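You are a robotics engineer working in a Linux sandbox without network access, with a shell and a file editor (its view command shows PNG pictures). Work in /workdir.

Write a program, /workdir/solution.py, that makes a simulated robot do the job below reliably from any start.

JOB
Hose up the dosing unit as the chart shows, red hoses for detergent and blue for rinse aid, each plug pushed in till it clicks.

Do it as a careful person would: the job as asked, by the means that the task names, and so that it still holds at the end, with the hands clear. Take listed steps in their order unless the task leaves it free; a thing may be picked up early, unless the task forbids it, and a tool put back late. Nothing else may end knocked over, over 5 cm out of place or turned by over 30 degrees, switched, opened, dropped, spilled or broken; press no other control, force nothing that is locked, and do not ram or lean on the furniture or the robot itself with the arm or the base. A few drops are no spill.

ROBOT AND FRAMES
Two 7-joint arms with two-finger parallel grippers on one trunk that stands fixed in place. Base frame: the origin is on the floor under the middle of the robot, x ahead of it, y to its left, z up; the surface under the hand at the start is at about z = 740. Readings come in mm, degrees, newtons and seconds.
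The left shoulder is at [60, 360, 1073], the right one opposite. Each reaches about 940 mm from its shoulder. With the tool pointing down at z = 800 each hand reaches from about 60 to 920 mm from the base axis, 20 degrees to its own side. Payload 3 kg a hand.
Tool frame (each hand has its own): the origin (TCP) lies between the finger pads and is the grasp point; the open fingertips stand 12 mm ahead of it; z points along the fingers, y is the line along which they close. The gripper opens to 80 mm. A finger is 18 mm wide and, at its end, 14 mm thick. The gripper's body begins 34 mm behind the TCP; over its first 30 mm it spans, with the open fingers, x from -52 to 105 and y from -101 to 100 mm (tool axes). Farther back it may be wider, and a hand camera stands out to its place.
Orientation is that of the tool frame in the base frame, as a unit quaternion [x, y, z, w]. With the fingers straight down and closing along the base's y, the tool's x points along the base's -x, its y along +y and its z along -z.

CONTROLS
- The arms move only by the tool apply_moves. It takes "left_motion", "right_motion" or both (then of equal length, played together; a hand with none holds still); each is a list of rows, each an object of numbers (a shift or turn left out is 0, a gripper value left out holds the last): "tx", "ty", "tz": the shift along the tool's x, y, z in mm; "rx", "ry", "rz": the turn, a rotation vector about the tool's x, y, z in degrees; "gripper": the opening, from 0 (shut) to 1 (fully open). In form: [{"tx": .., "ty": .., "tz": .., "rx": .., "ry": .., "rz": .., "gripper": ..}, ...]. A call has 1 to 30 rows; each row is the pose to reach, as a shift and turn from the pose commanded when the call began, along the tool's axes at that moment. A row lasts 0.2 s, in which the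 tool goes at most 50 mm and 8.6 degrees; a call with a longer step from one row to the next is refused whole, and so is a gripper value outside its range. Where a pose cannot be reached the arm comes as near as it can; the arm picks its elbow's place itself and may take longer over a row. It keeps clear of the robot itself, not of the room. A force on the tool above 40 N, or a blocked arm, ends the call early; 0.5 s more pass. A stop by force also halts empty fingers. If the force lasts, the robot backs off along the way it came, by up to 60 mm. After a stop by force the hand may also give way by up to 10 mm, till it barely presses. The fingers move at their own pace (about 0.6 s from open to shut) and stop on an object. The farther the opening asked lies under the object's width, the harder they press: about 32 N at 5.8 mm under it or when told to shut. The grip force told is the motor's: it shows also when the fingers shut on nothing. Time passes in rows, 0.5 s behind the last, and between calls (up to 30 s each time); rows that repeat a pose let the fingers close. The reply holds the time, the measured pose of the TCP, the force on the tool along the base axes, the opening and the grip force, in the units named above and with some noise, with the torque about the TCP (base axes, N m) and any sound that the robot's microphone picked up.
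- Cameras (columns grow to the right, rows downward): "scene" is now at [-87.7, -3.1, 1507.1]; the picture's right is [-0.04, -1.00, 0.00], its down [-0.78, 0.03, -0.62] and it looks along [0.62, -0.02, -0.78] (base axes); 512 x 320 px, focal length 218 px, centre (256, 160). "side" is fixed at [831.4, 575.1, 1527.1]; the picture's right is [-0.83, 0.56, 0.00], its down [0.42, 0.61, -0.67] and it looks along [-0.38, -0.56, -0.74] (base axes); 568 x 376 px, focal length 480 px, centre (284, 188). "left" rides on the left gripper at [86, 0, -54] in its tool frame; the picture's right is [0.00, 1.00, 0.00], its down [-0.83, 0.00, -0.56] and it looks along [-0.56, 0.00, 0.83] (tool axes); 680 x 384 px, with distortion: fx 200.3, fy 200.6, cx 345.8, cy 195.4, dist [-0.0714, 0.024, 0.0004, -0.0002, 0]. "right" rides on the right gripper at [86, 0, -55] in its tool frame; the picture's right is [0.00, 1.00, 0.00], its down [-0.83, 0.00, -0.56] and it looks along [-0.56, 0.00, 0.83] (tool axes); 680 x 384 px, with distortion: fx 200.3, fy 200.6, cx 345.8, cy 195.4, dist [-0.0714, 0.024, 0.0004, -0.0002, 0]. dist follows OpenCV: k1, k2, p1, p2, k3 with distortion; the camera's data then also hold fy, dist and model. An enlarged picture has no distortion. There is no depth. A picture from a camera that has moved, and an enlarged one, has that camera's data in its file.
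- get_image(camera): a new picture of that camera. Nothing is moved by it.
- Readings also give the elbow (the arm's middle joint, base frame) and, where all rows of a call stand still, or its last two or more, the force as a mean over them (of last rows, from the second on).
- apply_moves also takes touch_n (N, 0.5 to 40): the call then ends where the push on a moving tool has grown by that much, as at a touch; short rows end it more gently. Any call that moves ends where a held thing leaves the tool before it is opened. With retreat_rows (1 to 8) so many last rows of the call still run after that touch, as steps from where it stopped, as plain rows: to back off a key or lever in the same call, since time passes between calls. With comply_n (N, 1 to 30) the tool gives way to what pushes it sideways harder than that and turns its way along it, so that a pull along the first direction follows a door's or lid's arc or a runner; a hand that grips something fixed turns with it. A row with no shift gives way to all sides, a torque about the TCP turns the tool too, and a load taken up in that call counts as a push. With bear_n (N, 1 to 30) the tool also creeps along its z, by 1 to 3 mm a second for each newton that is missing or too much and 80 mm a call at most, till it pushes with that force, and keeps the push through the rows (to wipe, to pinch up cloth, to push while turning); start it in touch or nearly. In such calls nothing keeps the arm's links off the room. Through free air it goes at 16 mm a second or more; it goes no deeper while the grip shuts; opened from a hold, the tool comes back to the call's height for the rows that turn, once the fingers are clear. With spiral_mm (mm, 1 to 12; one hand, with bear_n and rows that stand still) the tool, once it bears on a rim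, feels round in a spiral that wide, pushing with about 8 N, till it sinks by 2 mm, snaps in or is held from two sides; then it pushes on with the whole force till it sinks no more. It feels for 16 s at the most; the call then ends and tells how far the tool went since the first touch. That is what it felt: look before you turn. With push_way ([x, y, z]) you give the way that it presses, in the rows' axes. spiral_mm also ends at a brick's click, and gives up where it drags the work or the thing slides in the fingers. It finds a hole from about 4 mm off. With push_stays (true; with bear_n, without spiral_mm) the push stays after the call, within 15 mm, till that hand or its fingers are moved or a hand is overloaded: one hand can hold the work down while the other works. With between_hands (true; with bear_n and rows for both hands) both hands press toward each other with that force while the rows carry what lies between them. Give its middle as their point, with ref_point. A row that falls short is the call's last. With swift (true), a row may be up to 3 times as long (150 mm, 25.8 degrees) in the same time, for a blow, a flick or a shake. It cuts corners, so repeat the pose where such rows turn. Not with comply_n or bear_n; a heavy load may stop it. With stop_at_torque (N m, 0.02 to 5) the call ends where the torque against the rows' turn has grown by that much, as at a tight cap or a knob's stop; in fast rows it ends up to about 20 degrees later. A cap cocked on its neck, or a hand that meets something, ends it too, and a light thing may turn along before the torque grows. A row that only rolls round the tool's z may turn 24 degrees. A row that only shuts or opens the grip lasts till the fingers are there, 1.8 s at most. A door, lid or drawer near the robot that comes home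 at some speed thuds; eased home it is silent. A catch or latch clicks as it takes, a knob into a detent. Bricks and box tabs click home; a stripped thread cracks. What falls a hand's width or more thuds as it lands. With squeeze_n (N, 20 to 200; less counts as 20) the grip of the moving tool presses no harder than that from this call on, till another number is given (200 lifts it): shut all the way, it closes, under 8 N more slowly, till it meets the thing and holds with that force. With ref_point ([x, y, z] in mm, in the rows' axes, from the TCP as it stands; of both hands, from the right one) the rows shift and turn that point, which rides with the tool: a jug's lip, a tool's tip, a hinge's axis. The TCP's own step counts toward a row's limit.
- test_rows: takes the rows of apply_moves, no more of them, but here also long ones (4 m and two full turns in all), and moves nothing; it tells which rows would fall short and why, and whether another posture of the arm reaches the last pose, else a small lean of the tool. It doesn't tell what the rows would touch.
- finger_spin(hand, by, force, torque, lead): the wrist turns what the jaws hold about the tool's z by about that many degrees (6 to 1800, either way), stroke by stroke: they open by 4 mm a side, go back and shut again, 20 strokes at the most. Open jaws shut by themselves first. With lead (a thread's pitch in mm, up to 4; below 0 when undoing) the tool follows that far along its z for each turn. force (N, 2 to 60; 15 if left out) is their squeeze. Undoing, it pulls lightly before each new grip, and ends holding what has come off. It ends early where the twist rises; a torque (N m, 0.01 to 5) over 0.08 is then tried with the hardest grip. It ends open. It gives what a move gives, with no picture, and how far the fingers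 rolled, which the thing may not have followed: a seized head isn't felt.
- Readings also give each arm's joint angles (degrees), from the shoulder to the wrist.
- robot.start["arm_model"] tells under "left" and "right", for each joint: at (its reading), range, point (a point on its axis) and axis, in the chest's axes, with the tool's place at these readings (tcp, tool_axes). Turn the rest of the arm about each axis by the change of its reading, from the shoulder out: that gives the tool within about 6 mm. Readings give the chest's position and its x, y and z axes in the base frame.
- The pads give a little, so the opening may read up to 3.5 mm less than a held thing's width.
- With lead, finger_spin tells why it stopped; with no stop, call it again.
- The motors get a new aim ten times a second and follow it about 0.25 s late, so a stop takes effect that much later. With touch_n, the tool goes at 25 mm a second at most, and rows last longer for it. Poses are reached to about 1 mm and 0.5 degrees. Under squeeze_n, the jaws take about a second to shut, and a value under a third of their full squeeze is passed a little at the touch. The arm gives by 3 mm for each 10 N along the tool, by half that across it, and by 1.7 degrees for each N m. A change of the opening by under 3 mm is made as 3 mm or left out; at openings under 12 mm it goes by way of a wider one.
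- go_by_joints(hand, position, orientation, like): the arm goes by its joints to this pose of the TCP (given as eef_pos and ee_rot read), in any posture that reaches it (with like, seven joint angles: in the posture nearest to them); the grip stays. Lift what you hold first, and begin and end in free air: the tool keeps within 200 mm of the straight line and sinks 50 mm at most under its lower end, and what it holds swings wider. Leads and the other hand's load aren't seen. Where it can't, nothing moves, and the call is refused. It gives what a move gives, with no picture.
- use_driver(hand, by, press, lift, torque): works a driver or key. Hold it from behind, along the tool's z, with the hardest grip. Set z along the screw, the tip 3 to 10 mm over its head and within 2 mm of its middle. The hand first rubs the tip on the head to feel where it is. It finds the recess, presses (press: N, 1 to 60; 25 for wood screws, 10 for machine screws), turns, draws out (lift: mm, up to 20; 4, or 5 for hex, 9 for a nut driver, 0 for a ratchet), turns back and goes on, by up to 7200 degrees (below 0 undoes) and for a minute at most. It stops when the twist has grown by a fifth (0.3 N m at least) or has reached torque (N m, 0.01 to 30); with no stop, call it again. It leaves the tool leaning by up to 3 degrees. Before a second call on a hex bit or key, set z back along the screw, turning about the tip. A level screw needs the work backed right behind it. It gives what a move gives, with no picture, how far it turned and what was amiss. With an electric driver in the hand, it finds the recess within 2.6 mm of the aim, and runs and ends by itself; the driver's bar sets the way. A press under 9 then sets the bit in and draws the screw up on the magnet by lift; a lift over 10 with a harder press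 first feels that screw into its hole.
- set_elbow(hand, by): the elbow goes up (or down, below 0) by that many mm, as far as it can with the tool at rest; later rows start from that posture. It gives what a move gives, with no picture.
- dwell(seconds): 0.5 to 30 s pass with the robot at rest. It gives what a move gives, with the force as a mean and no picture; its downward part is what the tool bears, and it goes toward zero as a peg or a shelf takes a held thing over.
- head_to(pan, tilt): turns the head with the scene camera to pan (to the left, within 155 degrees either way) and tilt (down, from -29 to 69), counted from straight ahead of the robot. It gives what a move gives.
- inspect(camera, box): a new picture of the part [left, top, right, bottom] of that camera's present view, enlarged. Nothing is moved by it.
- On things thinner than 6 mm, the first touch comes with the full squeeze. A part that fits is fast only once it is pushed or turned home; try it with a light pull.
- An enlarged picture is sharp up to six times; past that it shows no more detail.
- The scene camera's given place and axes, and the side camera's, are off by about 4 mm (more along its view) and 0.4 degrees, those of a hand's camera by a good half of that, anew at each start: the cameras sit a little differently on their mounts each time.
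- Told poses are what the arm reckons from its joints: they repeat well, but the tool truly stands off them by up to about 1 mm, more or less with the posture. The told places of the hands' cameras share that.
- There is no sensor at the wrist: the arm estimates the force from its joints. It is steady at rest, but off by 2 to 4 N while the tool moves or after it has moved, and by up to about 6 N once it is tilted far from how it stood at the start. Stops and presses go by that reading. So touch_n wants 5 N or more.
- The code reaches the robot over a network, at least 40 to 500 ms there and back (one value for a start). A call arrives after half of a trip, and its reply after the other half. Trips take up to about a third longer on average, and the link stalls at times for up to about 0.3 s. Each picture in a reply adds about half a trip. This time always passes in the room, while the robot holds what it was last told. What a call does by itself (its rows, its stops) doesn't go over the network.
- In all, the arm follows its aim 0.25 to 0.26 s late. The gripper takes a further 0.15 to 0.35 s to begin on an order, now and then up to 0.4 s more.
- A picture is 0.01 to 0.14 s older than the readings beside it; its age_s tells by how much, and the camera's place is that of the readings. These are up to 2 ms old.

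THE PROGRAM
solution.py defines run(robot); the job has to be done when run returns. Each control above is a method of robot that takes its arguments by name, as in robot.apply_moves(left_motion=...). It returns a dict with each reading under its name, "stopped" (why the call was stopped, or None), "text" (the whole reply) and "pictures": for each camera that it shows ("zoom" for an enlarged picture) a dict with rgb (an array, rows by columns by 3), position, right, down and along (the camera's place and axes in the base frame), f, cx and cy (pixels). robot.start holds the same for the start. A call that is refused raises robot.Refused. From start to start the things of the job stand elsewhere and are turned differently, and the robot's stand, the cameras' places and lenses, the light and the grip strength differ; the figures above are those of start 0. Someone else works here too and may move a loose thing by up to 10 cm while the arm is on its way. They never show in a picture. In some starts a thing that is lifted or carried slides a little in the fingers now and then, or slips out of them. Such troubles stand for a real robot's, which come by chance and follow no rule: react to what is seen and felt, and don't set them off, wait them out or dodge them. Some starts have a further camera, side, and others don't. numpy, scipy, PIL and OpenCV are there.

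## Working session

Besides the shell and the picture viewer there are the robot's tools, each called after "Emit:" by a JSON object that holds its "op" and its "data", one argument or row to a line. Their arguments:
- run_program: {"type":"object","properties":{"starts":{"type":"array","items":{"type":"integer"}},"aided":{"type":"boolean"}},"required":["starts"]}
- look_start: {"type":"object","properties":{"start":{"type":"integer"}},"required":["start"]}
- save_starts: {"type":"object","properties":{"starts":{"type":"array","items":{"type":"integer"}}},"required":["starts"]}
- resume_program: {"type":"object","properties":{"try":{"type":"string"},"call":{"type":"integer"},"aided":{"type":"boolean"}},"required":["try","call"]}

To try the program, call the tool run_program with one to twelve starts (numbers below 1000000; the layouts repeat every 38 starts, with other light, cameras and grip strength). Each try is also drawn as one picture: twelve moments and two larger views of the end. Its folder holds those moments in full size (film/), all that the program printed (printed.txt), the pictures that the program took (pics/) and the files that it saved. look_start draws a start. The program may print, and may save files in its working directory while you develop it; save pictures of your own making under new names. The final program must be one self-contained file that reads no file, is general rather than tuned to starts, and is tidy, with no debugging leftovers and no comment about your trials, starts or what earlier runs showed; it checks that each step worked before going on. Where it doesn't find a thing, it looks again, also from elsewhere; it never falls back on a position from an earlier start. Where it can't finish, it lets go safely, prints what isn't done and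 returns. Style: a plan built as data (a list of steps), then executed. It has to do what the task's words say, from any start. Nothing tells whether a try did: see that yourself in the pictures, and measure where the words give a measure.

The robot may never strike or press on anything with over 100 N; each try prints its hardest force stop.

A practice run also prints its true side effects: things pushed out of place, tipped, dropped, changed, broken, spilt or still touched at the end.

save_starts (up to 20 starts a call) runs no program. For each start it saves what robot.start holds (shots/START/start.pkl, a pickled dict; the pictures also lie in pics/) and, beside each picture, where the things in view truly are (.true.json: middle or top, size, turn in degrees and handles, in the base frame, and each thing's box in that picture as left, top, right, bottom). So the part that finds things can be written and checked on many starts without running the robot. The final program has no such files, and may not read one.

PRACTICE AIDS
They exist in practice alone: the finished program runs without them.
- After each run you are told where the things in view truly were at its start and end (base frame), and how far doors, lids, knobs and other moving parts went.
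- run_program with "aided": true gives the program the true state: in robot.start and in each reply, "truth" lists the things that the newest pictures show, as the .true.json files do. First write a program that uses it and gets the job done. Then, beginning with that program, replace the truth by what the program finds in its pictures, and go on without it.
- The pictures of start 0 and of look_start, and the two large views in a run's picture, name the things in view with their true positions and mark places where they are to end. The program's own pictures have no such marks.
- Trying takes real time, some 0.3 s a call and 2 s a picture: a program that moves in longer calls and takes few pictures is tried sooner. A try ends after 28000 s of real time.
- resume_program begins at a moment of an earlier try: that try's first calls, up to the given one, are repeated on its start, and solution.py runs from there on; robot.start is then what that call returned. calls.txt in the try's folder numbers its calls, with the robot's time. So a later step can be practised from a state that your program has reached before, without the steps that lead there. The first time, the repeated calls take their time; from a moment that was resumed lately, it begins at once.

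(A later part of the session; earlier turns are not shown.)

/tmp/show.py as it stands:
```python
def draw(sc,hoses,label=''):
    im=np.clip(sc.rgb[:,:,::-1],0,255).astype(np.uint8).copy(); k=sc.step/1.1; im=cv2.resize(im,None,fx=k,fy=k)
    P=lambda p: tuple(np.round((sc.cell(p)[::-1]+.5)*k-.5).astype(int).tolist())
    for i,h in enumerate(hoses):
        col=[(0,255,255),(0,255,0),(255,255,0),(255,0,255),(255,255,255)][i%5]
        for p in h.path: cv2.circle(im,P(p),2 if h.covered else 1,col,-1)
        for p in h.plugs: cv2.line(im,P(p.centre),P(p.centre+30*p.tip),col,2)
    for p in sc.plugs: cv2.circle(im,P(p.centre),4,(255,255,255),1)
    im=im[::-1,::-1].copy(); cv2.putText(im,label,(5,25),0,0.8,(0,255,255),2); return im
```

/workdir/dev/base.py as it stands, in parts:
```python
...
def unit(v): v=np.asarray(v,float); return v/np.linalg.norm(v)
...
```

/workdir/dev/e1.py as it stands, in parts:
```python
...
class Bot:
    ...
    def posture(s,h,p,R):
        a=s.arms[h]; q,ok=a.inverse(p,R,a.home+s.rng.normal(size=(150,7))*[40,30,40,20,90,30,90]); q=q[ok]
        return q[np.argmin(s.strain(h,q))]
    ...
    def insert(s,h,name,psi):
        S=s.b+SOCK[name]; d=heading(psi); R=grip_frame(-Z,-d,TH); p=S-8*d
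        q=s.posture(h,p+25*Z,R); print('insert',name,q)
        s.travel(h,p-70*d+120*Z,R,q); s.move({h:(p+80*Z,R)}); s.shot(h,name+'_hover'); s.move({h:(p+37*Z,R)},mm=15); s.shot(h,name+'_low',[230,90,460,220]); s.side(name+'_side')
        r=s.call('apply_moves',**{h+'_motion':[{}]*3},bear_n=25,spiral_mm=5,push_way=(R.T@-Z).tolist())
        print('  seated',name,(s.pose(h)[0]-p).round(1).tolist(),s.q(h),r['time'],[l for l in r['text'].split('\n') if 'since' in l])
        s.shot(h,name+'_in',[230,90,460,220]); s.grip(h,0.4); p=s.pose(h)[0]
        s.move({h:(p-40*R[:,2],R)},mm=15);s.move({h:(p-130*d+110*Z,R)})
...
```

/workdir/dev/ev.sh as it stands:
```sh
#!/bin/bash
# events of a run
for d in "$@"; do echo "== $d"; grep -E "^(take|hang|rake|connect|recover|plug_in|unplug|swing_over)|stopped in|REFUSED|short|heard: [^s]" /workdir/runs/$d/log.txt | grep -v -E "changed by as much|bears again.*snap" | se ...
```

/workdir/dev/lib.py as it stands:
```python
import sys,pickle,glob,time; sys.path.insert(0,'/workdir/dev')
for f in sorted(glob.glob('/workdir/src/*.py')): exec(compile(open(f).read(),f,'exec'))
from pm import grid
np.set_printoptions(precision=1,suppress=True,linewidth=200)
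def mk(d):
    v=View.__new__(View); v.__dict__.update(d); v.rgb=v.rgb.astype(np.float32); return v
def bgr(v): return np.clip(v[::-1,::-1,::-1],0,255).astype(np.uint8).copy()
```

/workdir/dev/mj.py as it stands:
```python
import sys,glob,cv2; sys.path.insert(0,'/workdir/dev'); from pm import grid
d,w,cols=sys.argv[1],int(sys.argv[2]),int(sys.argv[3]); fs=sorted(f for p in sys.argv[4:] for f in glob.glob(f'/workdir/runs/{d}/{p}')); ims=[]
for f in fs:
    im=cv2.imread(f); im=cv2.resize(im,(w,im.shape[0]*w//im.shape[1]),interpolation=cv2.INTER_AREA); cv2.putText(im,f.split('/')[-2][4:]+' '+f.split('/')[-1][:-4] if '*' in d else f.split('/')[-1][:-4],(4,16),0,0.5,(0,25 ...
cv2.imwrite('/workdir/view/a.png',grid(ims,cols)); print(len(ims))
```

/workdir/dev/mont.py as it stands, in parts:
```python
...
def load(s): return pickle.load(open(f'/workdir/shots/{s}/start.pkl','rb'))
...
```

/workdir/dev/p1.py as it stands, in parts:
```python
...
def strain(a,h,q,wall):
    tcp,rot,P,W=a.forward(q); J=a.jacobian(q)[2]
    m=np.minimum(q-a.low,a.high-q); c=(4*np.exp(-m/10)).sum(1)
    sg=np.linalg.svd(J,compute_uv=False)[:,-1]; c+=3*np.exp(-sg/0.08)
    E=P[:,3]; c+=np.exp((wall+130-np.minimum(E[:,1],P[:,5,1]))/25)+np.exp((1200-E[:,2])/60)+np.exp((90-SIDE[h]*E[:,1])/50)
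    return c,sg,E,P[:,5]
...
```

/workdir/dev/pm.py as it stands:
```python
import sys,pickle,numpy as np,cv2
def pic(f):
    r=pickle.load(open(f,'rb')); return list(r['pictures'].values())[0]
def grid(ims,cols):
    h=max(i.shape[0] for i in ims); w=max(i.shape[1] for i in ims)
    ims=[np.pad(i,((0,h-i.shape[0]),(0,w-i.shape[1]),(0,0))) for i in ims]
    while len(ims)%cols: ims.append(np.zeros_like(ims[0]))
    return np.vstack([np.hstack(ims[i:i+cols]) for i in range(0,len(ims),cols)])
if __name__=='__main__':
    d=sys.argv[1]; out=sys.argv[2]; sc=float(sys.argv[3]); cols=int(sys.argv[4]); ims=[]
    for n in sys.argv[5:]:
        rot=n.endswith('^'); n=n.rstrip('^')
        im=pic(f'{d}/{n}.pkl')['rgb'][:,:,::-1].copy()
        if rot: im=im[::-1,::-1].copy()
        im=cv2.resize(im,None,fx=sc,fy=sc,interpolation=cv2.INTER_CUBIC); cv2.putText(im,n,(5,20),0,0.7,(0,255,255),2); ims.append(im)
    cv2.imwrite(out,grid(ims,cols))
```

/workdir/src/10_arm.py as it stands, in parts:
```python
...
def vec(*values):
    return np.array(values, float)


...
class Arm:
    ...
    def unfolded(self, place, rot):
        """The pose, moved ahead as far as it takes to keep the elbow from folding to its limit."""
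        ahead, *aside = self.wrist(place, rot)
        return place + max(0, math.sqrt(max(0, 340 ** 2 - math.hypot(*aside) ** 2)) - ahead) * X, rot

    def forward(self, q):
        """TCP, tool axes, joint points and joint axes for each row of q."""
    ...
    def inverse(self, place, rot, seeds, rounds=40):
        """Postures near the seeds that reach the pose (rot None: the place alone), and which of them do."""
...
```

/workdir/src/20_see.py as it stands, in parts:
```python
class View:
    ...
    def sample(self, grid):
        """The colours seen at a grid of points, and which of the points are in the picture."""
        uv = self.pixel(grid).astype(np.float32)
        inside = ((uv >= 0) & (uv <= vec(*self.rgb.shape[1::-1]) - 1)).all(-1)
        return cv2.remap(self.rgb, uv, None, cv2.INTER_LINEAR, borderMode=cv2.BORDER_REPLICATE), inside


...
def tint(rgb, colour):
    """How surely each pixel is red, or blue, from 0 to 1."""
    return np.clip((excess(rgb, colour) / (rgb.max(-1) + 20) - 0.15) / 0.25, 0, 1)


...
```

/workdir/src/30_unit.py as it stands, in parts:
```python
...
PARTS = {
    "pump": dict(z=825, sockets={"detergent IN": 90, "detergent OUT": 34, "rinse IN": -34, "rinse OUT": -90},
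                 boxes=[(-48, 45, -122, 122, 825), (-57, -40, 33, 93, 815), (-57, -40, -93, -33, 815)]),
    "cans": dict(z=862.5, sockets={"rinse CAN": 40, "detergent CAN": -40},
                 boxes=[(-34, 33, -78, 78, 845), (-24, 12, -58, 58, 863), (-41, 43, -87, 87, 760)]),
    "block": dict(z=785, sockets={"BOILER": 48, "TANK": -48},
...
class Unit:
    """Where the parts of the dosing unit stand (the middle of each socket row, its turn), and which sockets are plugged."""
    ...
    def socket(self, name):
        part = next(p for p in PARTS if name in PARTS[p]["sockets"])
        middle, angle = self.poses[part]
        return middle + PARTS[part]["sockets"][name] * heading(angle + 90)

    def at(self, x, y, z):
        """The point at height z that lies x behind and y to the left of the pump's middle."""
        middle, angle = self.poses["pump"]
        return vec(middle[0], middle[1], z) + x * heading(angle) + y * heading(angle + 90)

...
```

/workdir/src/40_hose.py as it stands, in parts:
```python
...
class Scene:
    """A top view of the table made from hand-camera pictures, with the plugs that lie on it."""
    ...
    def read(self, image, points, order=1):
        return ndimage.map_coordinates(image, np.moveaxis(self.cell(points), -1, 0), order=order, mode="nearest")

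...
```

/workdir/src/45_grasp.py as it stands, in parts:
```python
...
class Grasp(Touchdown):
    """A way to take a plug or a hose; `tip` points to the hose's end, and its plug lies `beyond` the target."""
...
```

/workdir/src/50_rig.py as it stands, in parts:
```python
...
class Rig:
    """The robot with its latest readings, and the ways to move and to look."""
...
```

```bash
cd /workdir && cat dev/k4.py | head -30; python dev/mj.py '016_start30' 400 3 'd9[5-9]_plug*' 'd100_plug*'; cat > dev/k5.py <<'E'
exec(open('dev/lib.py').read())
class R:
    start=pickle.load(open(sorted(glob.glob('shots/*/start.pkl'))[0],'rb')); Refused=KeyError
rig=Rig(R); rig.wall=-560; arm=rig.arms['right']; print(arm.low,arm.high)
for t,tip in(((353.8,-304.2),(.1,-1)),((360.6,-398),(-.3,-1)),((361.9,-291.4),(-.3,-1))):
    g=Grasp('red',vec(*t,748.5),unit(vec(*tip,0)),17)
    q,s=rig.posture('right',g.place,g.rot); print('grasp',q,s,arm.forward(q)[2][0,3])
    for up in(70,170):
        h=arm.unfolded(g.place+up*Z,g.rot); k=arm.inverse(*h,q)[0][0]; print('  like',h[0],k,rig.strain('right',k[None]),arm.forward(k)[2][0,3]); k,s=rig.posture('right',*h); print('  best',k,s,arm.forward(k)[2][0,3])
E
python dev/k5.py
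```

```text
exec(open('dev/lib.py').read())
import re
st=pickle.load(open('shots/0/start.pkl','rb')); A={h[0]:Arm(st,h) for h in HANDS}; pts=[]
for d in sorted(glob.glob('runs/01[356]_*')):
    try: L=open(d+'/log.txt').read()
    except: continue
    m=re.search(r"'pump': \(array\(\[ *([-\d.]+), *([-\d.]+)",L)
    if not m: continue
    px,py=float(m.group(1)),float(m.group(2))
    for l in L.split('\n'):
        for h,q in re.findall(r' ([lr]) \[[^]]*\] q\[([^]]*)\]',l):
            P=A[h].forward(np.array(q.split(),float))[2][0]; e=P[3]
            pts.append((h=='r',e[0]-px,e[1]-py,e[2],'blocked' in l,e[0],px))
            if 'blocked' in l: print(d,h,'elbow',e.round(),'rel',(e-[px,py,0]).round(),'j5',P[4].round())
pts=np.array(pts); im=np.full((700,1500,3),255,np.uint8)
for r,x,y,z,b,_,_ in sorted(pts.tolist(),key=lambda p:p[4]): cv2.circle(im,(int(750-y),int(-x-100)),5 if b else 1,(0,0,255) if b else (0,130,0) if r else (200,0,0),-1)
for k in range(200,800,100): cv2.putText(im,str(-k),(0,k-100),0,.5,(0,0,0))
for k in range(-600,701,200): cv2.putText(im,str(k),(750-k,690),0,.5,(0,0,0))
cv2.imwrite('view/a.png',im[100:])
for r in (0,1): p=pts[(pts[:,0]==r)&(pts[:,4]==0)]; print(r,np.sort(p[:,1])[[0,5,20,100]].round())
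3
[-164.  -99. -164.    6. -164.  -33. -209.] [164.  99. 164. 174. 164. 179. 119.]
grasp [  55.3   21.9  -25.4  159.4   85.6    9.2 -149.7] 1.8108544220566494 [ 195.7 -226.4 1338.6]
  like [ 393.4 -304.2  823.5] [ 81.3   2.5 -68.8 166.7  10.7  12.7 -93.6] [3.] [ 142.9 -328.6 1387.5]
  best [ 13.6   0.8  -4.  166.8   0.3  12.4 -86.4] 1.513387240087178 [ 145.8 -345.3 1387.9]
  like [ 390.2 -304.2  923.5] [ 48.4 -28.8 -45.5 165.3 -32.1  40.4 -63.5] [793.3] [  36.9 -475.1 1377.8]
  best [-13.6 -24.1  27.1 166.3  18.1  36.7 -98.9] 0.9905564079902434 [   9.  -308.9 1391.5]
grasp [  68.5   34.5  -52.6  158.8   92.8   26.8 -145.1] 1.517289565690764 [ 202.1 -179.2 1305.2]
  like [ 395.9 -398.   823.5] [  85.9   19.8  -78.3  162.4   56.4   23.4 -119.1] [1.5] [ 149.7 -243.6 1364.8]
  best [  6.6   0.8 -12.9 166.8   0.8  12.4 -80.3] 2.6242030790747144 [ 146.7 -368.4 1387.9]
  like [ 392.8 -398.   923.5] [ 124.1   35.3 -122.4  164.1   43.1   45.5 -110.3] [1.6] [  36.  -199.8 1356.6]
  best [ -43.3  -27.9   43.1  165.5   30.1   39.7 -101.1] 1.1072643380749025 [  30.  -253.8 1380.4]
grasp [ 13.   17.3  -2.7 167.6  -9.4  -5.  -53.5] 1.6047019265519864 [ 229.6 -324.8 1350.1]
  like [ 391.  -291.4  823.5] [  7.3   0.8   4.3 166.8  -0.3  12.4 -61.4] [1.4] [ 145.4 -342.8 1387.9]
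  best [ 13.4   0.8  -1.7 166.8   0.1  12.4 -61.7] 1.3824572609362704 [ 145.3 -342.2 1387.9]
  like [ 387.8 -291.4  923.5] [ 10.7 -22.    1.3 166.8   0.8  35.2 -62. ] [1.4] [  18.7 -366.1 1396.9]
  best [-12.3 -24.3  28.3 166.3  19.   36.9 -74.8] 0.8897261673179857 [   6.5 -308.2 1391. ]
```

View /workdir/view/a.png

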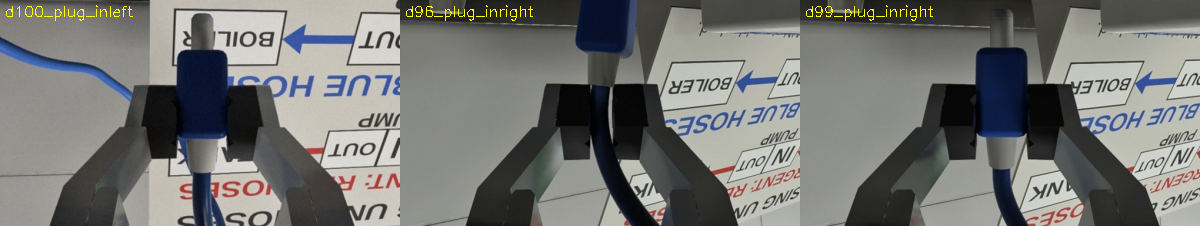

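```bash
cd /workdir && for s in 23 30 34; do echo == $s; cat runs/016_start$s/printed.txt | sort | uniq -c | sort -rn | cut -c1-170; done; tail -42 runs/016_start34/log.txt | head -24 | cut -c1-200
```

```text
== 23
     30 Trouble: the plug did not click into BOILER
      2 Trouble: the hose no longer lies where it was seen
      1 Trouble: the plug did not click into detergent IN
      1 EXC Trouble('stopped (right hand): the force on the tool passed its limit at 46 N (the readings are from after the stop); the commanded pose is now the me
      1 0!0!H0!u0H1!1!1!1!1!1!1!1!1!1!1!1!1!1!1!1!1!1!1!1!1!1!1!1!1!1!1!1!1!1
== 30
     13 Trouble: the plug did not click into BOILER
      3 Trouble: the hose no longer lies where it was seen
      3 Trouble: the fingers did not shut on the hose as they should
      2 Trouble: stopped (right hand): the held thing left the tool; the commanded pose
      1 open 3
      1 Trouble: the plug did not click into rinse OUT
      1 Trouble: stopped in row 3 (right hand): the force on the tool passed its limit 
      1 Trouble: stopped in row 2 (right hand): the held thing left the tool; the comma
      1 Trouble: stopped (right hand): the arm was blocked (forearm on something outsid
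      1 Trouble: a finger came down on something
      1 0!0!HS!S!S!SS!SS!S!SS!HS1!H1!1!1!1!1!1!1!1!1!1!1!1!1!1!1!1!u1SH
== 34
      9 Trouble: a pose is out of reach
      6 Trouble: the plug did not click into detergent IN
      3 Trouble: the plug did not click into detergent CAN
      2 Trouble: the hose no longer lies where it was seen
      1 open 3
      1 Trouble: stopped in row 2 (right hand): the held thing left the tool; the comma
      1 10!uS!SS!HRSSSSS0!SS0!0!SSSH0!u0!u0!u0!u0!u0!!!!!!!!!
recover
recover
  #1367 2302s dwell  
  #1368 2304s apply r [ 378.8 -380.  1080. ] q[-17 -43  12 155   9  67 -57] g79.9 F[-1  1  0]  
  #1369 2305s apply r [ 378.8 -380.  1080. ] q[-17 -43  12 155   9  67 -57] g79.9 F[-1  1  0]  
park right
  #1370 2306s go_by r [ 378.8 -380.  1080. ] q[-17 -43  12 155   9  67 -57] g79.9 F[-1  1  0]  
hang left (array([337.6, 340.4, 748.5]), array([-0.,  1.,  0.]), 17, (43, 0, 1, 10, 0, 0))
  #1371 2307s go_by l [340.2 198.5 993.2] q[ 29 -13  16 146 -25  80 -32] g16.2 F[-1  0  0]  
recover
recover
  #1373 2309s dwell  
  #1374 2310s apply r [ 378.8 -380.  1080. ] q[-17 -43  12 155   9  67 -57] g79.9 F[-1  1  0]  
  #1375 2312s apply r [ 378.8 -380.1 1080. ] q[-17 -43  12 155   9  67 -57] g79.9 F[-1  1  0]  
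park right
  #1376 2313s go_by r [ 378.8 -380.2 1079.9] q[-16 -43  11 155   8  67 -56] g79.9 F[-1  0  0]  
hang left (array([337.6, 340.4, 748.5]), array([-0.,  1.,  0.]), 17, (43, 0, 1, 10, 0, 0))
  #1377 2314s go_by l [340.5 198.8 992.7] q[ 29 -13  16 146 -25  80 -32] g16.2 F[-1  0  0]  
recover
recover
  #1379 2316s dwell  
  #1380 2317s apply r [ 378.8 -379.9 1080. ] q[-16 -43  11 155   8  67 -56] g79.9 F[-1  0  0]  
  #1381 2318s apply r [ 378.8 -379.9 1079.9] q[-16 -43  11 155   8  67 -56] g79.9 F[-1  0  0]  
park right
```

```bash
cd /workdir && grep -n -A1 "^look_closely" runs/01[67]_*/log.txt | grep -v corrected | grep -B1 -E "recover|lift|  #" | grep look_closely | cut -c1-190; ls runs/017_start23/pics | tail -12 | tr '\n' ' '; grep -n -B6 -A3 "look_closely" runs/017_start23/log.txt | cut -c1-170 | tail -14
```

```text
runs/016_start23/log.txt:21:look_closely left (array([293.2, 399.7, 748.5]), array([-0.,  1.,  0.]), 17, (43, 0, 1, 10, 0, 0))
runs/016_start23/log.txt:51:look_closely left (array([293.4, 400. , 748.5]), array([0., 1., 0.]), 17, (43, 0, 1, 10, 0, 0))
runs/016_start30/log.txt:21:look_closely left (array([278.2, 382.1, 748.5]), array([-0.,  1.,  0.]), 17, (43, 0, 1, 10, 0, 0))
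runs/016_start30/log.txt:52:look_closely left (array([278.3, 382.2, 748.5]), array([-0.,  1.,  0.]), 17, (43, 0, 1, 10, 0, 0))
runs/016_start30/log.txt:344:look_closely right (array([ 353.6, -304.2,  748.5]), array([ 0.1, -1. ,  0. ]), 17, (0, 0, 1, 0, 0, 0))
runs/016_start34/log.txt:204:look_closely right (array([ 430.6, -137.1,  748.5]), array([-0., -1.,  0.]), 17, (0, 0, 1, 0, 0, 0))
runs/016_start34/log.txt:273:look_closely right (array([ 431.2, -137. ,  748.5]), array([ 0., -1.,  0.]), 17, (0, 0, 1, 0, 0, 0))
runs/017_start23/log.txt:48:look_closely left (array([293. , 400.6, 748.5]), array([-0.,  1.,  0.]), 17, (43, 0, 1, 10, 0, 0))
091_zoom.json 091_zoom.png 096_zoom.json 096_zoom.png 100_zoom.json 100_zoom.png 105_zoom.json 105_zoom.png 110_zoom.json 110_zoom.png 114_zoom.json 114_zoom.png 46-  #61 65s go_by l [379.8 390.6 925.8] q[  2 -16  10 163 -49  56 -40] g80.0 F[0 3 0]  
47-  #62 66s apply l [367.2 390.9 827.4] q[  0   3  10 161 -65  47 -20] g80.0 F[0 2 1]  
48:look_closely left (array([293. , 400.6, 748.5]), array([-0.,  1.,  0.]), 17, (43, 0, 1, 10, 0, 0))
49-  #64 68s apply l [367.  390.4 852.4] q[  0  -2  10 163 -60  49 -26] g80.0 F[ 0  2 -1]  
50-  #65 69s apply l [378.8 390.3 882.4] q[  0  -7  10 162 -55  51 -32] g80.0 F[-1  3 -2]  
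51-park left
52-  #66 71s go_by l [ 377.   540.9 1079.9] q[ -6 -35 -21 149 -13  65 -63] g80.0 F[ 0  1 -1]  
53-  #67 73s go_by r [ 334.6 -247.  1002.6] q[  8 -23  21 150  -5  78 -35] g79.8 F[ 0 -2 -2]  
54-  #68 74s go_by r [ 291.7 -115.   925.7] q[ 27   0  30 142 -22  76 -19] g79.8 F[ 0 -2 -1]  
55-  #69 76s apply r [ 291.2 -115.3  826.3] q[ 30  16  25 142 -32  65  -8] g79.8 F[ 0 -2 -2]  
56:look_closely right (array([ 292. , -125.4,  748.5]), array([ 0., -1.,  0.]), 17, (43, 0, 1, 10, 0, 0))
57-   corrected [ 0.9 -0.   0. ] [ 0. -1.  0.]
58-  #71 78s apply r [ 292.7 -115.5  817.1] q[ 30  18  24 141 -32  65  -8] g29.0 F[ 0 -2  0]  
59-  #72 79s apply r [ 292.9 -115.4  778.1] q[ 32  25  22 139 -36  62  -3] g29.0 F[ 0 -1 -1]  
```

```bash
cd /workdir && ls runs/016_start34/pics | grep -c png; sed -n '202,204p;271,273p' runs/016_start34/log.txt | cut -c1-120; sed -n '342,344p' runs/016_start30/log.txt | cut -c1-120; sed -n '19,20p' runs/016_start30/log.txt | cut -c1-120;  ls runs/016_start34/pics | grep png | sed -n '20,60p' | tr '\n' ' '; grep -n inspect runs/017_start23/calls.txt | sed -n '20,26p' | cut -c1-120;  ls runs/017_start23/pics | grep png | tr '\n' ' '
```

```text
0
  #185 335s go_by r [ 431.2 -137.1  923.2] q[  8  -5  23 149   3  35 -60] g79.9 F[-2  0 -2]  
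  #186 337s apply r [ 429.1 -137.   823.4] q[  9  11  19 149 -12  19 -48] g79.9 F[-1  0  0]  
look_closely right (array([ 430.6, -137.1,  748.5]), array([-0., -1.,  0.]), 17, (0, 0, 1, 0, 0, 0))
  #246 418s go_by r [ 431.9 -136.5  923.6] q[  8  -5  22 149   3  35 -61] g79.9 F[0 0 0]  
  #247 420s apply r [ 430.4 -137.6  823.3] q[  9  11  19 149 -12  19 -50] g79.9 F[-1  0 -1]  
look_closely right (array([ 431.2, -137. ,  748.5]), array([ 0., -1.,  0.]), 17, (0, 0, 1, 0, 0, 0))
  #295 361s go_by r [ 389.6 -304.   923.4] q[  8 -22   1 166   0  35 -87] g80.0 F[-1  0  0]  
  #296 362s apply r [ 393.  -304.5  823.6] q[  8   0   1 166   0  12 -87] g80.0 F[ 0 -1 -1]  
look_closely right (array([ 353.6, -304.2,  748.5]), array([ 0.1, -1. ,  0. ]), 17, (0, 0, 1, 0, 0, 0))
  #27 24s go_by l [369.9 372.5 926.4] q[  0 -17  18 163 -43  57 -40] g80.0 F[-1  0  0]  
  #28 25s apply l [356.3 371.5 826.6] q[ -4   3  18 161 -61  49 -18] g80.0 F[-1  0  0]  
43:43 44.6 s inspect
47:47 48.1 s inspect
51:51 52.0 s inspect
55:55 55.3 s inspect
63:63 66.5 s inspect
70:70 75.9 s inspect
77:77 84.2 s inspect
000_left.png 000_right.png 000_scene.png 000_side.png 002_zoom.png 003_zoom.png 006_zoom.png 007_zoom.png 008_zoom.png 009_zoom.png 011_zoom.png 013_zoom.png 014_zoom.png 015_zoom.png 017_zoom.png 018_zoom.png 019_zoom.png 020_zoom.png 024_zoom.png 025_zoom.png 033_zoom.png 041_zoom.png 046_zoom.png 050_zoom.png 055_zoom.png 060_zoom.png 064_zoom.png 074_zoom.png 083_zoom.png 091_zoom.png 096_zoom.png 100_zoom.png 105_zoom.png 110_zoom.png 114_zoom.png ls: cannot access 'runs/016_start34/pics': No such file or directory
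ls: cannot access 'runs/016_start34/pics': No such file or directory
```

```bash
cd /workdir && ls runs/016_start34 | head -30 | tr '\n' ' '; python - <<'E'
import sys; sys.path.insert(0,'dev'); from pm import grid
import cv2,glob
ims=[cv2.resize(cv2.imread('runs/017_start23/pics/%s_zoom.png'%k),(560,316)) for k in('074',)]
for f in ('runs/016_start34/d13_top.jpg','runs/016_start34/d17_top.jpg'):
    im=cv2.imread(f)
    if im is not None: ims.append(cv2.resize(im,(560,im.shape[0]*560//im.shape[1])))
cv2.imwrite('view/a.png',grid(ims,3))
E
ls runs/016_start34/*top* | tr '\n' ' ' | sed 's#runs/016_start34/##g'
```

```text
calls.txt d01_top.jpg d02_plug_inright.jpg d03_plug_inleft.jpg d04_top.jpg d05_plug_inleft.jpg d06_plug_inright.jpg d07_plug_inright.jpg d08_plug_inright.jpg d09_trouble.jpg d10_top.jpg d11_trouble.jpg d12_top.jpg d13_top.jpg d14_trouble.jpg d15_top.jpg d16_top.jpg d17_top.jpg d18_top.jpg d19_top.jpg d20_top.jpg d21_top.jpg d22_top.jpg d23_plug_inleft.jpg d24_plug_inleft.jpg d25_plug_inleft.jpg d26_trouble.jpg d27_top.jpg d28_top.jpg d29_top.jpg d01_top.jpg d04_top.jpg d10_top.jpg d12_top.jpg d13_top.jpg d15_top.jpg d16_top.jpg d17_top.jpg d18_top.jpg d19_top.jpg d20_top.jpg d21_top.jpg d22_top.jpg d27_top.jpg d28_top.jpg d29_top.jpg d34_top.jpg d39_top.jpg d40_top.jpg d41_top.jpg d42_top.jpg d43_top.jpg d49_top.jpg d55_top.jpg d61_top.jpg d67_top.jpg d73_top.jpg d83_top.jpg 
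```

View /workdir/view/a.png

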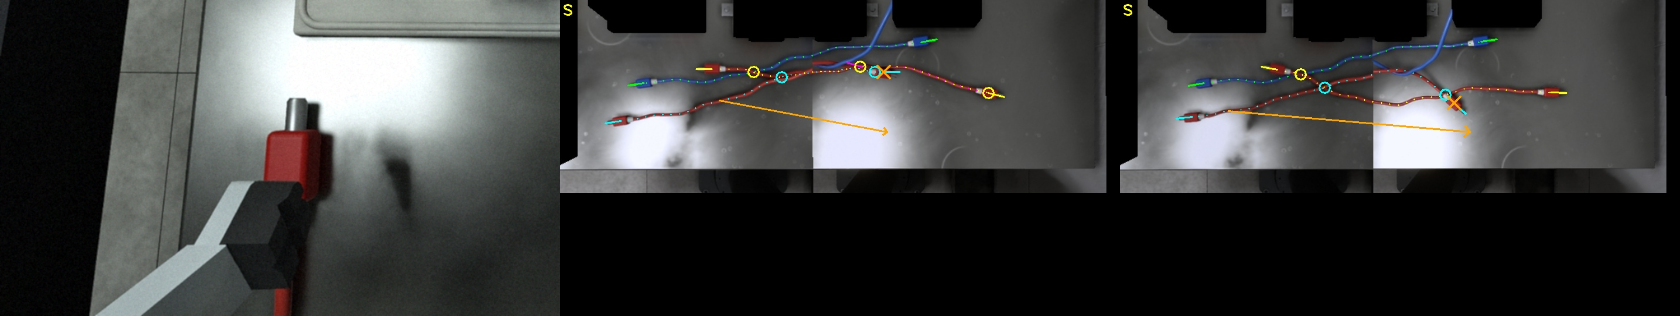

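```bash
cd /workdir && python dev/mj.py '016_start30' 520 3 'd0?_top.jpg' 'd1?_top.jpg' 'd2[0-5]_top.jpg'; W=190 dev/ev.sh runs/016_start30 | grep -v "^recover" | head -34
```

```text
16
== runs/016_start30grep: /workdir/runs/runs/016_start30/log.txt: No such file or directory
```

View /workdir/view/a.png

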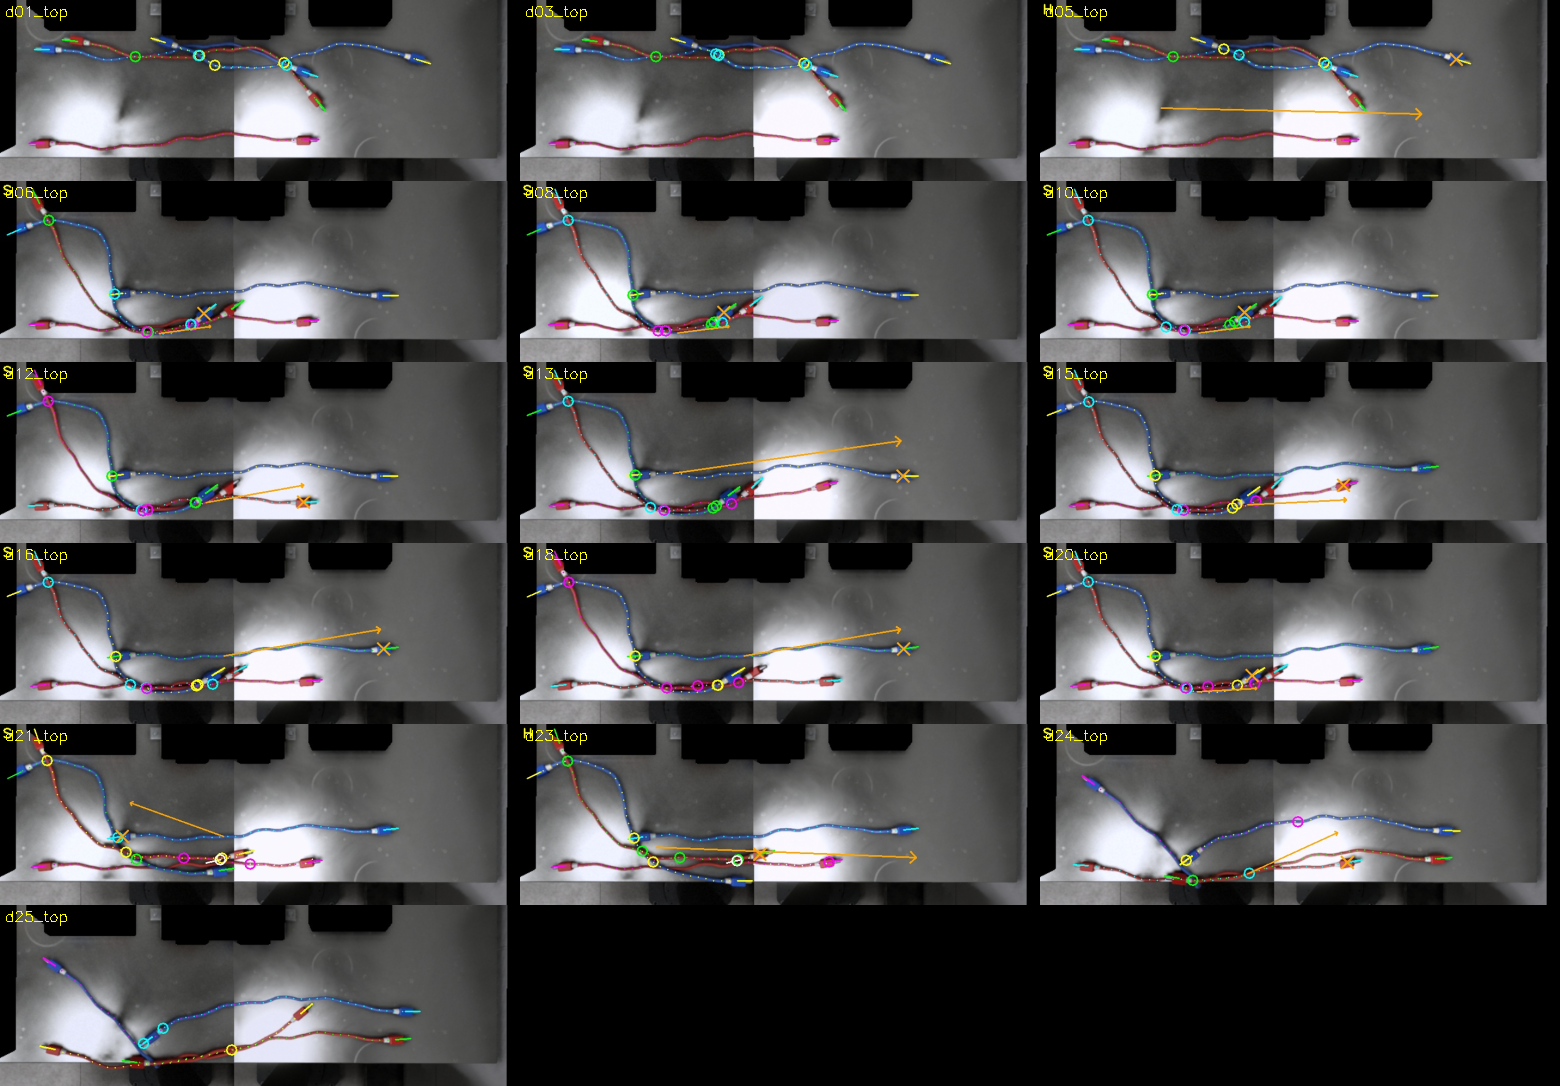

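```bash
cd /workdir && grep -B1 -A1 -n "^recover" runs/016_start30/log.txt | grep -v recover | grep -v dwell | grep "#" | head -11 | cut -c1-200; cat dev/v6.py dev/show.py; python - <<'E'
exec(open('dev/lib.py').read())
vs,poses,pl=pickle.load(open('runs/016_start30/s05.pkl','rb')); vs=[mk(v) for v in vs]; U=Unit(poses)
sc=Scene(vs,U,U.at(-200,-140,0),U.at(-40,330,0),0.33)
cv2.imwrite('view/a.png',bgr(sc.rgb*1.5))
E
```

```text
129-  #116 140s apply r [298.   64.3 759.9] q[ 25  34  30 129 -22  33 -46] g21.4 F[-1  0  0]  
166-  #147 177s apply r [299.9  63.7 760.5] q[ 25  34  30 129 -21  33 -46] g21.2 F[0 0 2]  
203-  #178 216s apply r [300.3  63.6 759.9] q[ 25  34  30 129 -20  33 -46] g21.4 F[-2 -2  3]  
278-  #241 294s apply r [ 365.3 -298.7  811.1] q[  2   2  10 163 -48  27 -29] g0.0 F[-1 -1  0]  stopped in row 2 (right hand): the held thing left the tool; the commanded pose is now the measured one
372-  #320 391s go_by r [ 398.8 -312.7  930.3] q[ 36 -22 -29 162 -23  43 -62] g80.0 F[0 0 0]  stopped (right hand): the arm was blocked (forearm on something outside); the commanded pose is now the me
444-  #383 467s apply l [340.3 220.4 766.5] q[-33  22  41 159 -80  15   0] g29.2 F[ 0  0 -2]  
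586-  #512 658s apply r [ 550.6 -190.4  814.6] q[ -80  -62  113  141  152   46 -102] g16.2 F[0 0 0] ['bear_n'] stopped in row 3 (right hand): it sank and bears again, or is held from two sides; the co
698-  #611 820s apply r [ 549.7 -191.   815.5] q[ -81  -60  113  141  152   46 -105] g16.2 F[ 1  1 -1] ['bear_n'] stopped in row 3 (right hand): it sank and bears again, or is held from two sides; the
770-  #675 918s apply r [ 550.6 -190.8  817.2] q[  88   44  -60  139  152   38 -121] g16.2 F[ 1  0 -1] ['bear_n'] stopped in row 3 (right hand): it sank and bears again, or is held from two sides; the
828-  #723 983s go_by r [ 421.6 -255.2  962.7] q[ 20 -23  -9 164  46  32 -93] g0.0 F[ 1  0 -1]  stopped (right hand): the held thing left the tool; the commanded pose is now the measured one heard: th
901-  #788 1099s apply r [ 551.  -190.7  814.9] q[  86   43  -58  139  152   37 -123] g16.2 F[ 2  0 -1] ['bear_n'] stopped in row 3 (right hand): it sank and bears again, or is held from two sides; th
exec(open('dev/lib.py').read()); exec(open('dev/show.py').read())
st=pickle.load(open('shots/0/start.pkl','rb')); SH={h:Arm(st,h) for h in HANDS}; ims=[]
for f in sys.argv[1:]:
    vs,po,pl=pickle.load(open('runs/%s.pkl'%f,'rb'))
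    vs=[mk(v) for v in vs]; u=Unit(po); u.plugged=pl; sc=Scene(vs,u,u.at(-345,-600,0),u.at(20,450,0),1.5); H=sc.find_hoses(); t=time.time(); C=[]; info=[]
    for a,b in itertools.combinations(H,2):
        for p in meetings(a,b):
            g=Scene(vs,u,p-45,p+45,0.6); da,db=g.dimming(a,p),g.dimming(b,p); C.append(Crossing(*((a,b) if da<db else (b,a)),p)); info.append('%.2f/%.2f'%(da,db))
    W=[s['colour'] for s in PLAN if any(n not in pl for _,n,_ in s['ends']) and pl.issuperset(s['waits_for'])]
    T=Table(sc,H,C,SH,W,[]); M=sorted(T.moves(),key=lambda m:m.cost)
    print(f,len(H),W,[int(T.is_ready(h)) for h in H],info,'now %.1f'%T.disorder(H,C),['%.1f%s'%(m.cost,'R' if m.end is None else 'H' if m.pivot is None else 'S') for m in M[:5]],M and (M[0].hand,getattr(M[0].grasp,'style','')))
    ims.append(cv2.resize(draw(sc,H,f,C,M[0] if M else None),None,fx=.66,fy=.66,interpolation=cv2.INTER_AREA))
cv2.imwrite('view/a.png',grid(ims,3))
def draw(sc,hoses,label='',crossings=(),move=None):
    im=np.clip(sc.rgb[:,:,::-1],0,255).astype(np.uint8).copy(); k=sc.step/1.1; im=cv2.resize(im,None,fx=k,fy=k)
    P=lambda p: tuple(np.round((sc.cell(p)[::-1]+.5)*k-.5).astype(int).tolist())
    cols=[(0,255,255),(0,255,0),(255,255,0),(255,0,255),(255,255,255)]*3
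    for h,col in zip(hoses,cols):
        for p in h.line[::2]: cv2.circle(im,P(p),1,col,-1)
        for p in h.plugs: cv2.line(im,P(p.centre),P(p.centre+30*p.tip),col,2)
    for c in crossings: cv2.circle(im,P(c.point),9,cols[hoses.index(c.top)],2)
    if move is not None:
        cv2.drawMarker(im,P(move.grasp.target),(0,165,255),1,22,2)
        if move.end: cv2.arrowedLine(im,P(move.end.target-525*move.end.tip if move.pivot is None else move.pivot),P(move.end.target),(0,165,255),2,tipLength=.03)
    im=im[::-1,::-1].copy(); cv2.putText(im,label,(5,25),0,0.8,(0,255,255),2); return im
```

View /workdir/view/a.png

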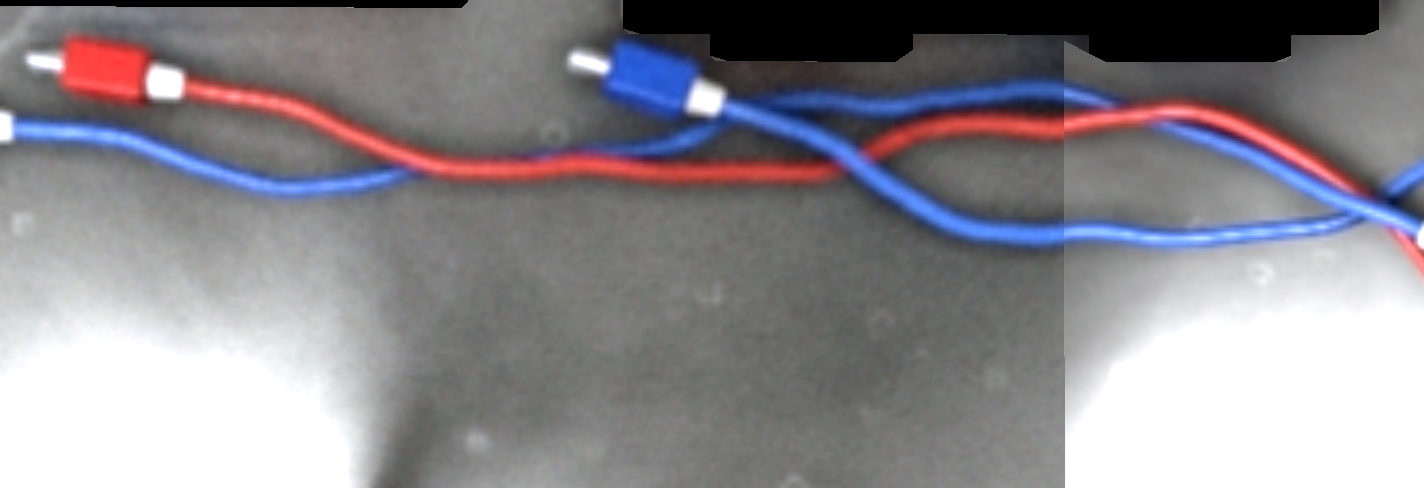

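```bash
cd /workdir && cat > dev/c1.py <<'E'
exec(open('dev/lib.py').read())
import re
col=lambda n:'red' if n.startswith('det') or n=='TANK' else 'blue'
on=[];off=[]
for f in sorted(glob.glob('runs/01[56]_*/s*.pkl')):
    vs,po,pl=pickle.load(open(f,'rb')); vs=[mk(v) for v in vs]; u=Unit(po)
    for part in PARTS:
        for n in PARTS[part]['sockets']:
            g=u.socket(n)+np.linspace(8,22,8)[:,None,None]*Z+np.linspace(-5,5,6)[:,None]*X
            r=[]
            for v in vs:
                rgb,ins=v.sample(g); r.append((tint(rgb,col(n))*ins).mean())
            (on if n in pl else off).append((max(r),min(r),n,f[5:],ins.mean()))
on.sort(); off.sort(); print(len(on),len(off)); 
for o in on[:6]+off[-8:]: print('%.2f %.2f'%o[:2],*o[2:])
E
python dev/c1.py
```

```text
770 1382
0.00 0.00 TANK 016_start22/s13.pkl 0.0
0.00 0.00 TANK 016_start35/s15.pkl 0.0
0.56 0.00 TANK 016_start22/s14.pkl 1.0
0.58 0.00 TANK 015_start27/s11.pkl 1.0
0.58 0.00 TANK 016_start22/s24.pkl 1.0
0.58 0.00 TANK 015_start25/s20.pkl 1.0
0.86 0.00 rinse CAN 016_start34/s16.pkl 0.0
0.87 0.00 rinse CAN 016_start31/s01.pkl 0.0
0.87 0.00 rinse CAN 016_start23/s158.pkl 0.0
0.87 0.00 rinse CAN 016_start30/s20.pkl 0.0
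0.87 0.00 rinse CAN 016_start29/s01.pkl 0.0
0.87 0.00 rinse CAN 016_start30/s88.pkl 0.0
0.87 0.00 rinse CAN 016_start34/s34.pkl 0.0
0.87 0.00 rinse CAN 016_start30/s58.pkl 0.0
```

```bash
cd /workdir && sed -i 's/g=u.socket(n)+.*/g=level_grid(u.socket(n)-2.5,u.socket(n)+2.6,u.socket(n)[2],1)/; s/r.append((tint(rgb,col(n))\*ins).mean())/r+=[tint(rgb,col(n)).mean()] if ins.all() else []/; s/^            (on if n in pl else off)/            if r: (on if n in pl else off)/' dev/c1.py && python dev/c1.py
```

```text
768 1382
1.00 1.00 BOILER 015_start0/s42.pkl 1.0
1.00 1.00 BOILER 015_start0/s45.pkl 1.0
1.00 1.00 BOILER 015_start1/s23.pkl 1.0
1.00 1.00 BOILER 015_start16/s22.pkl 1.0
1.00 1.00 BOILER 015_start2/s17.pkl 1.0
1.00 1.00 BOILER 015_start25/s16.pkl 1.0
0.32 0.32 rinse CAN 016_start23/s153.pkl 0.0
0.32 0.32 rinse CAN 016_start35/s10.pkl 0.0
0.32 0.32 rinse CAN 016_start29/s06.pkl 0.0
0.32 0.32 rinse CAN 016_start29/s14.pkl 0.0
0.32 0.32 rinse CAN 016_start35/s03.pkl 0.0
0.32 0.32 rinse CAN 016_start23/s88.pkl 0.0
0.34 0.34 rinse CAN 016_start29/s17.pkl 0.0
0.54 0.00 rinse IN 016_start34/s18.pkl 1.0
```

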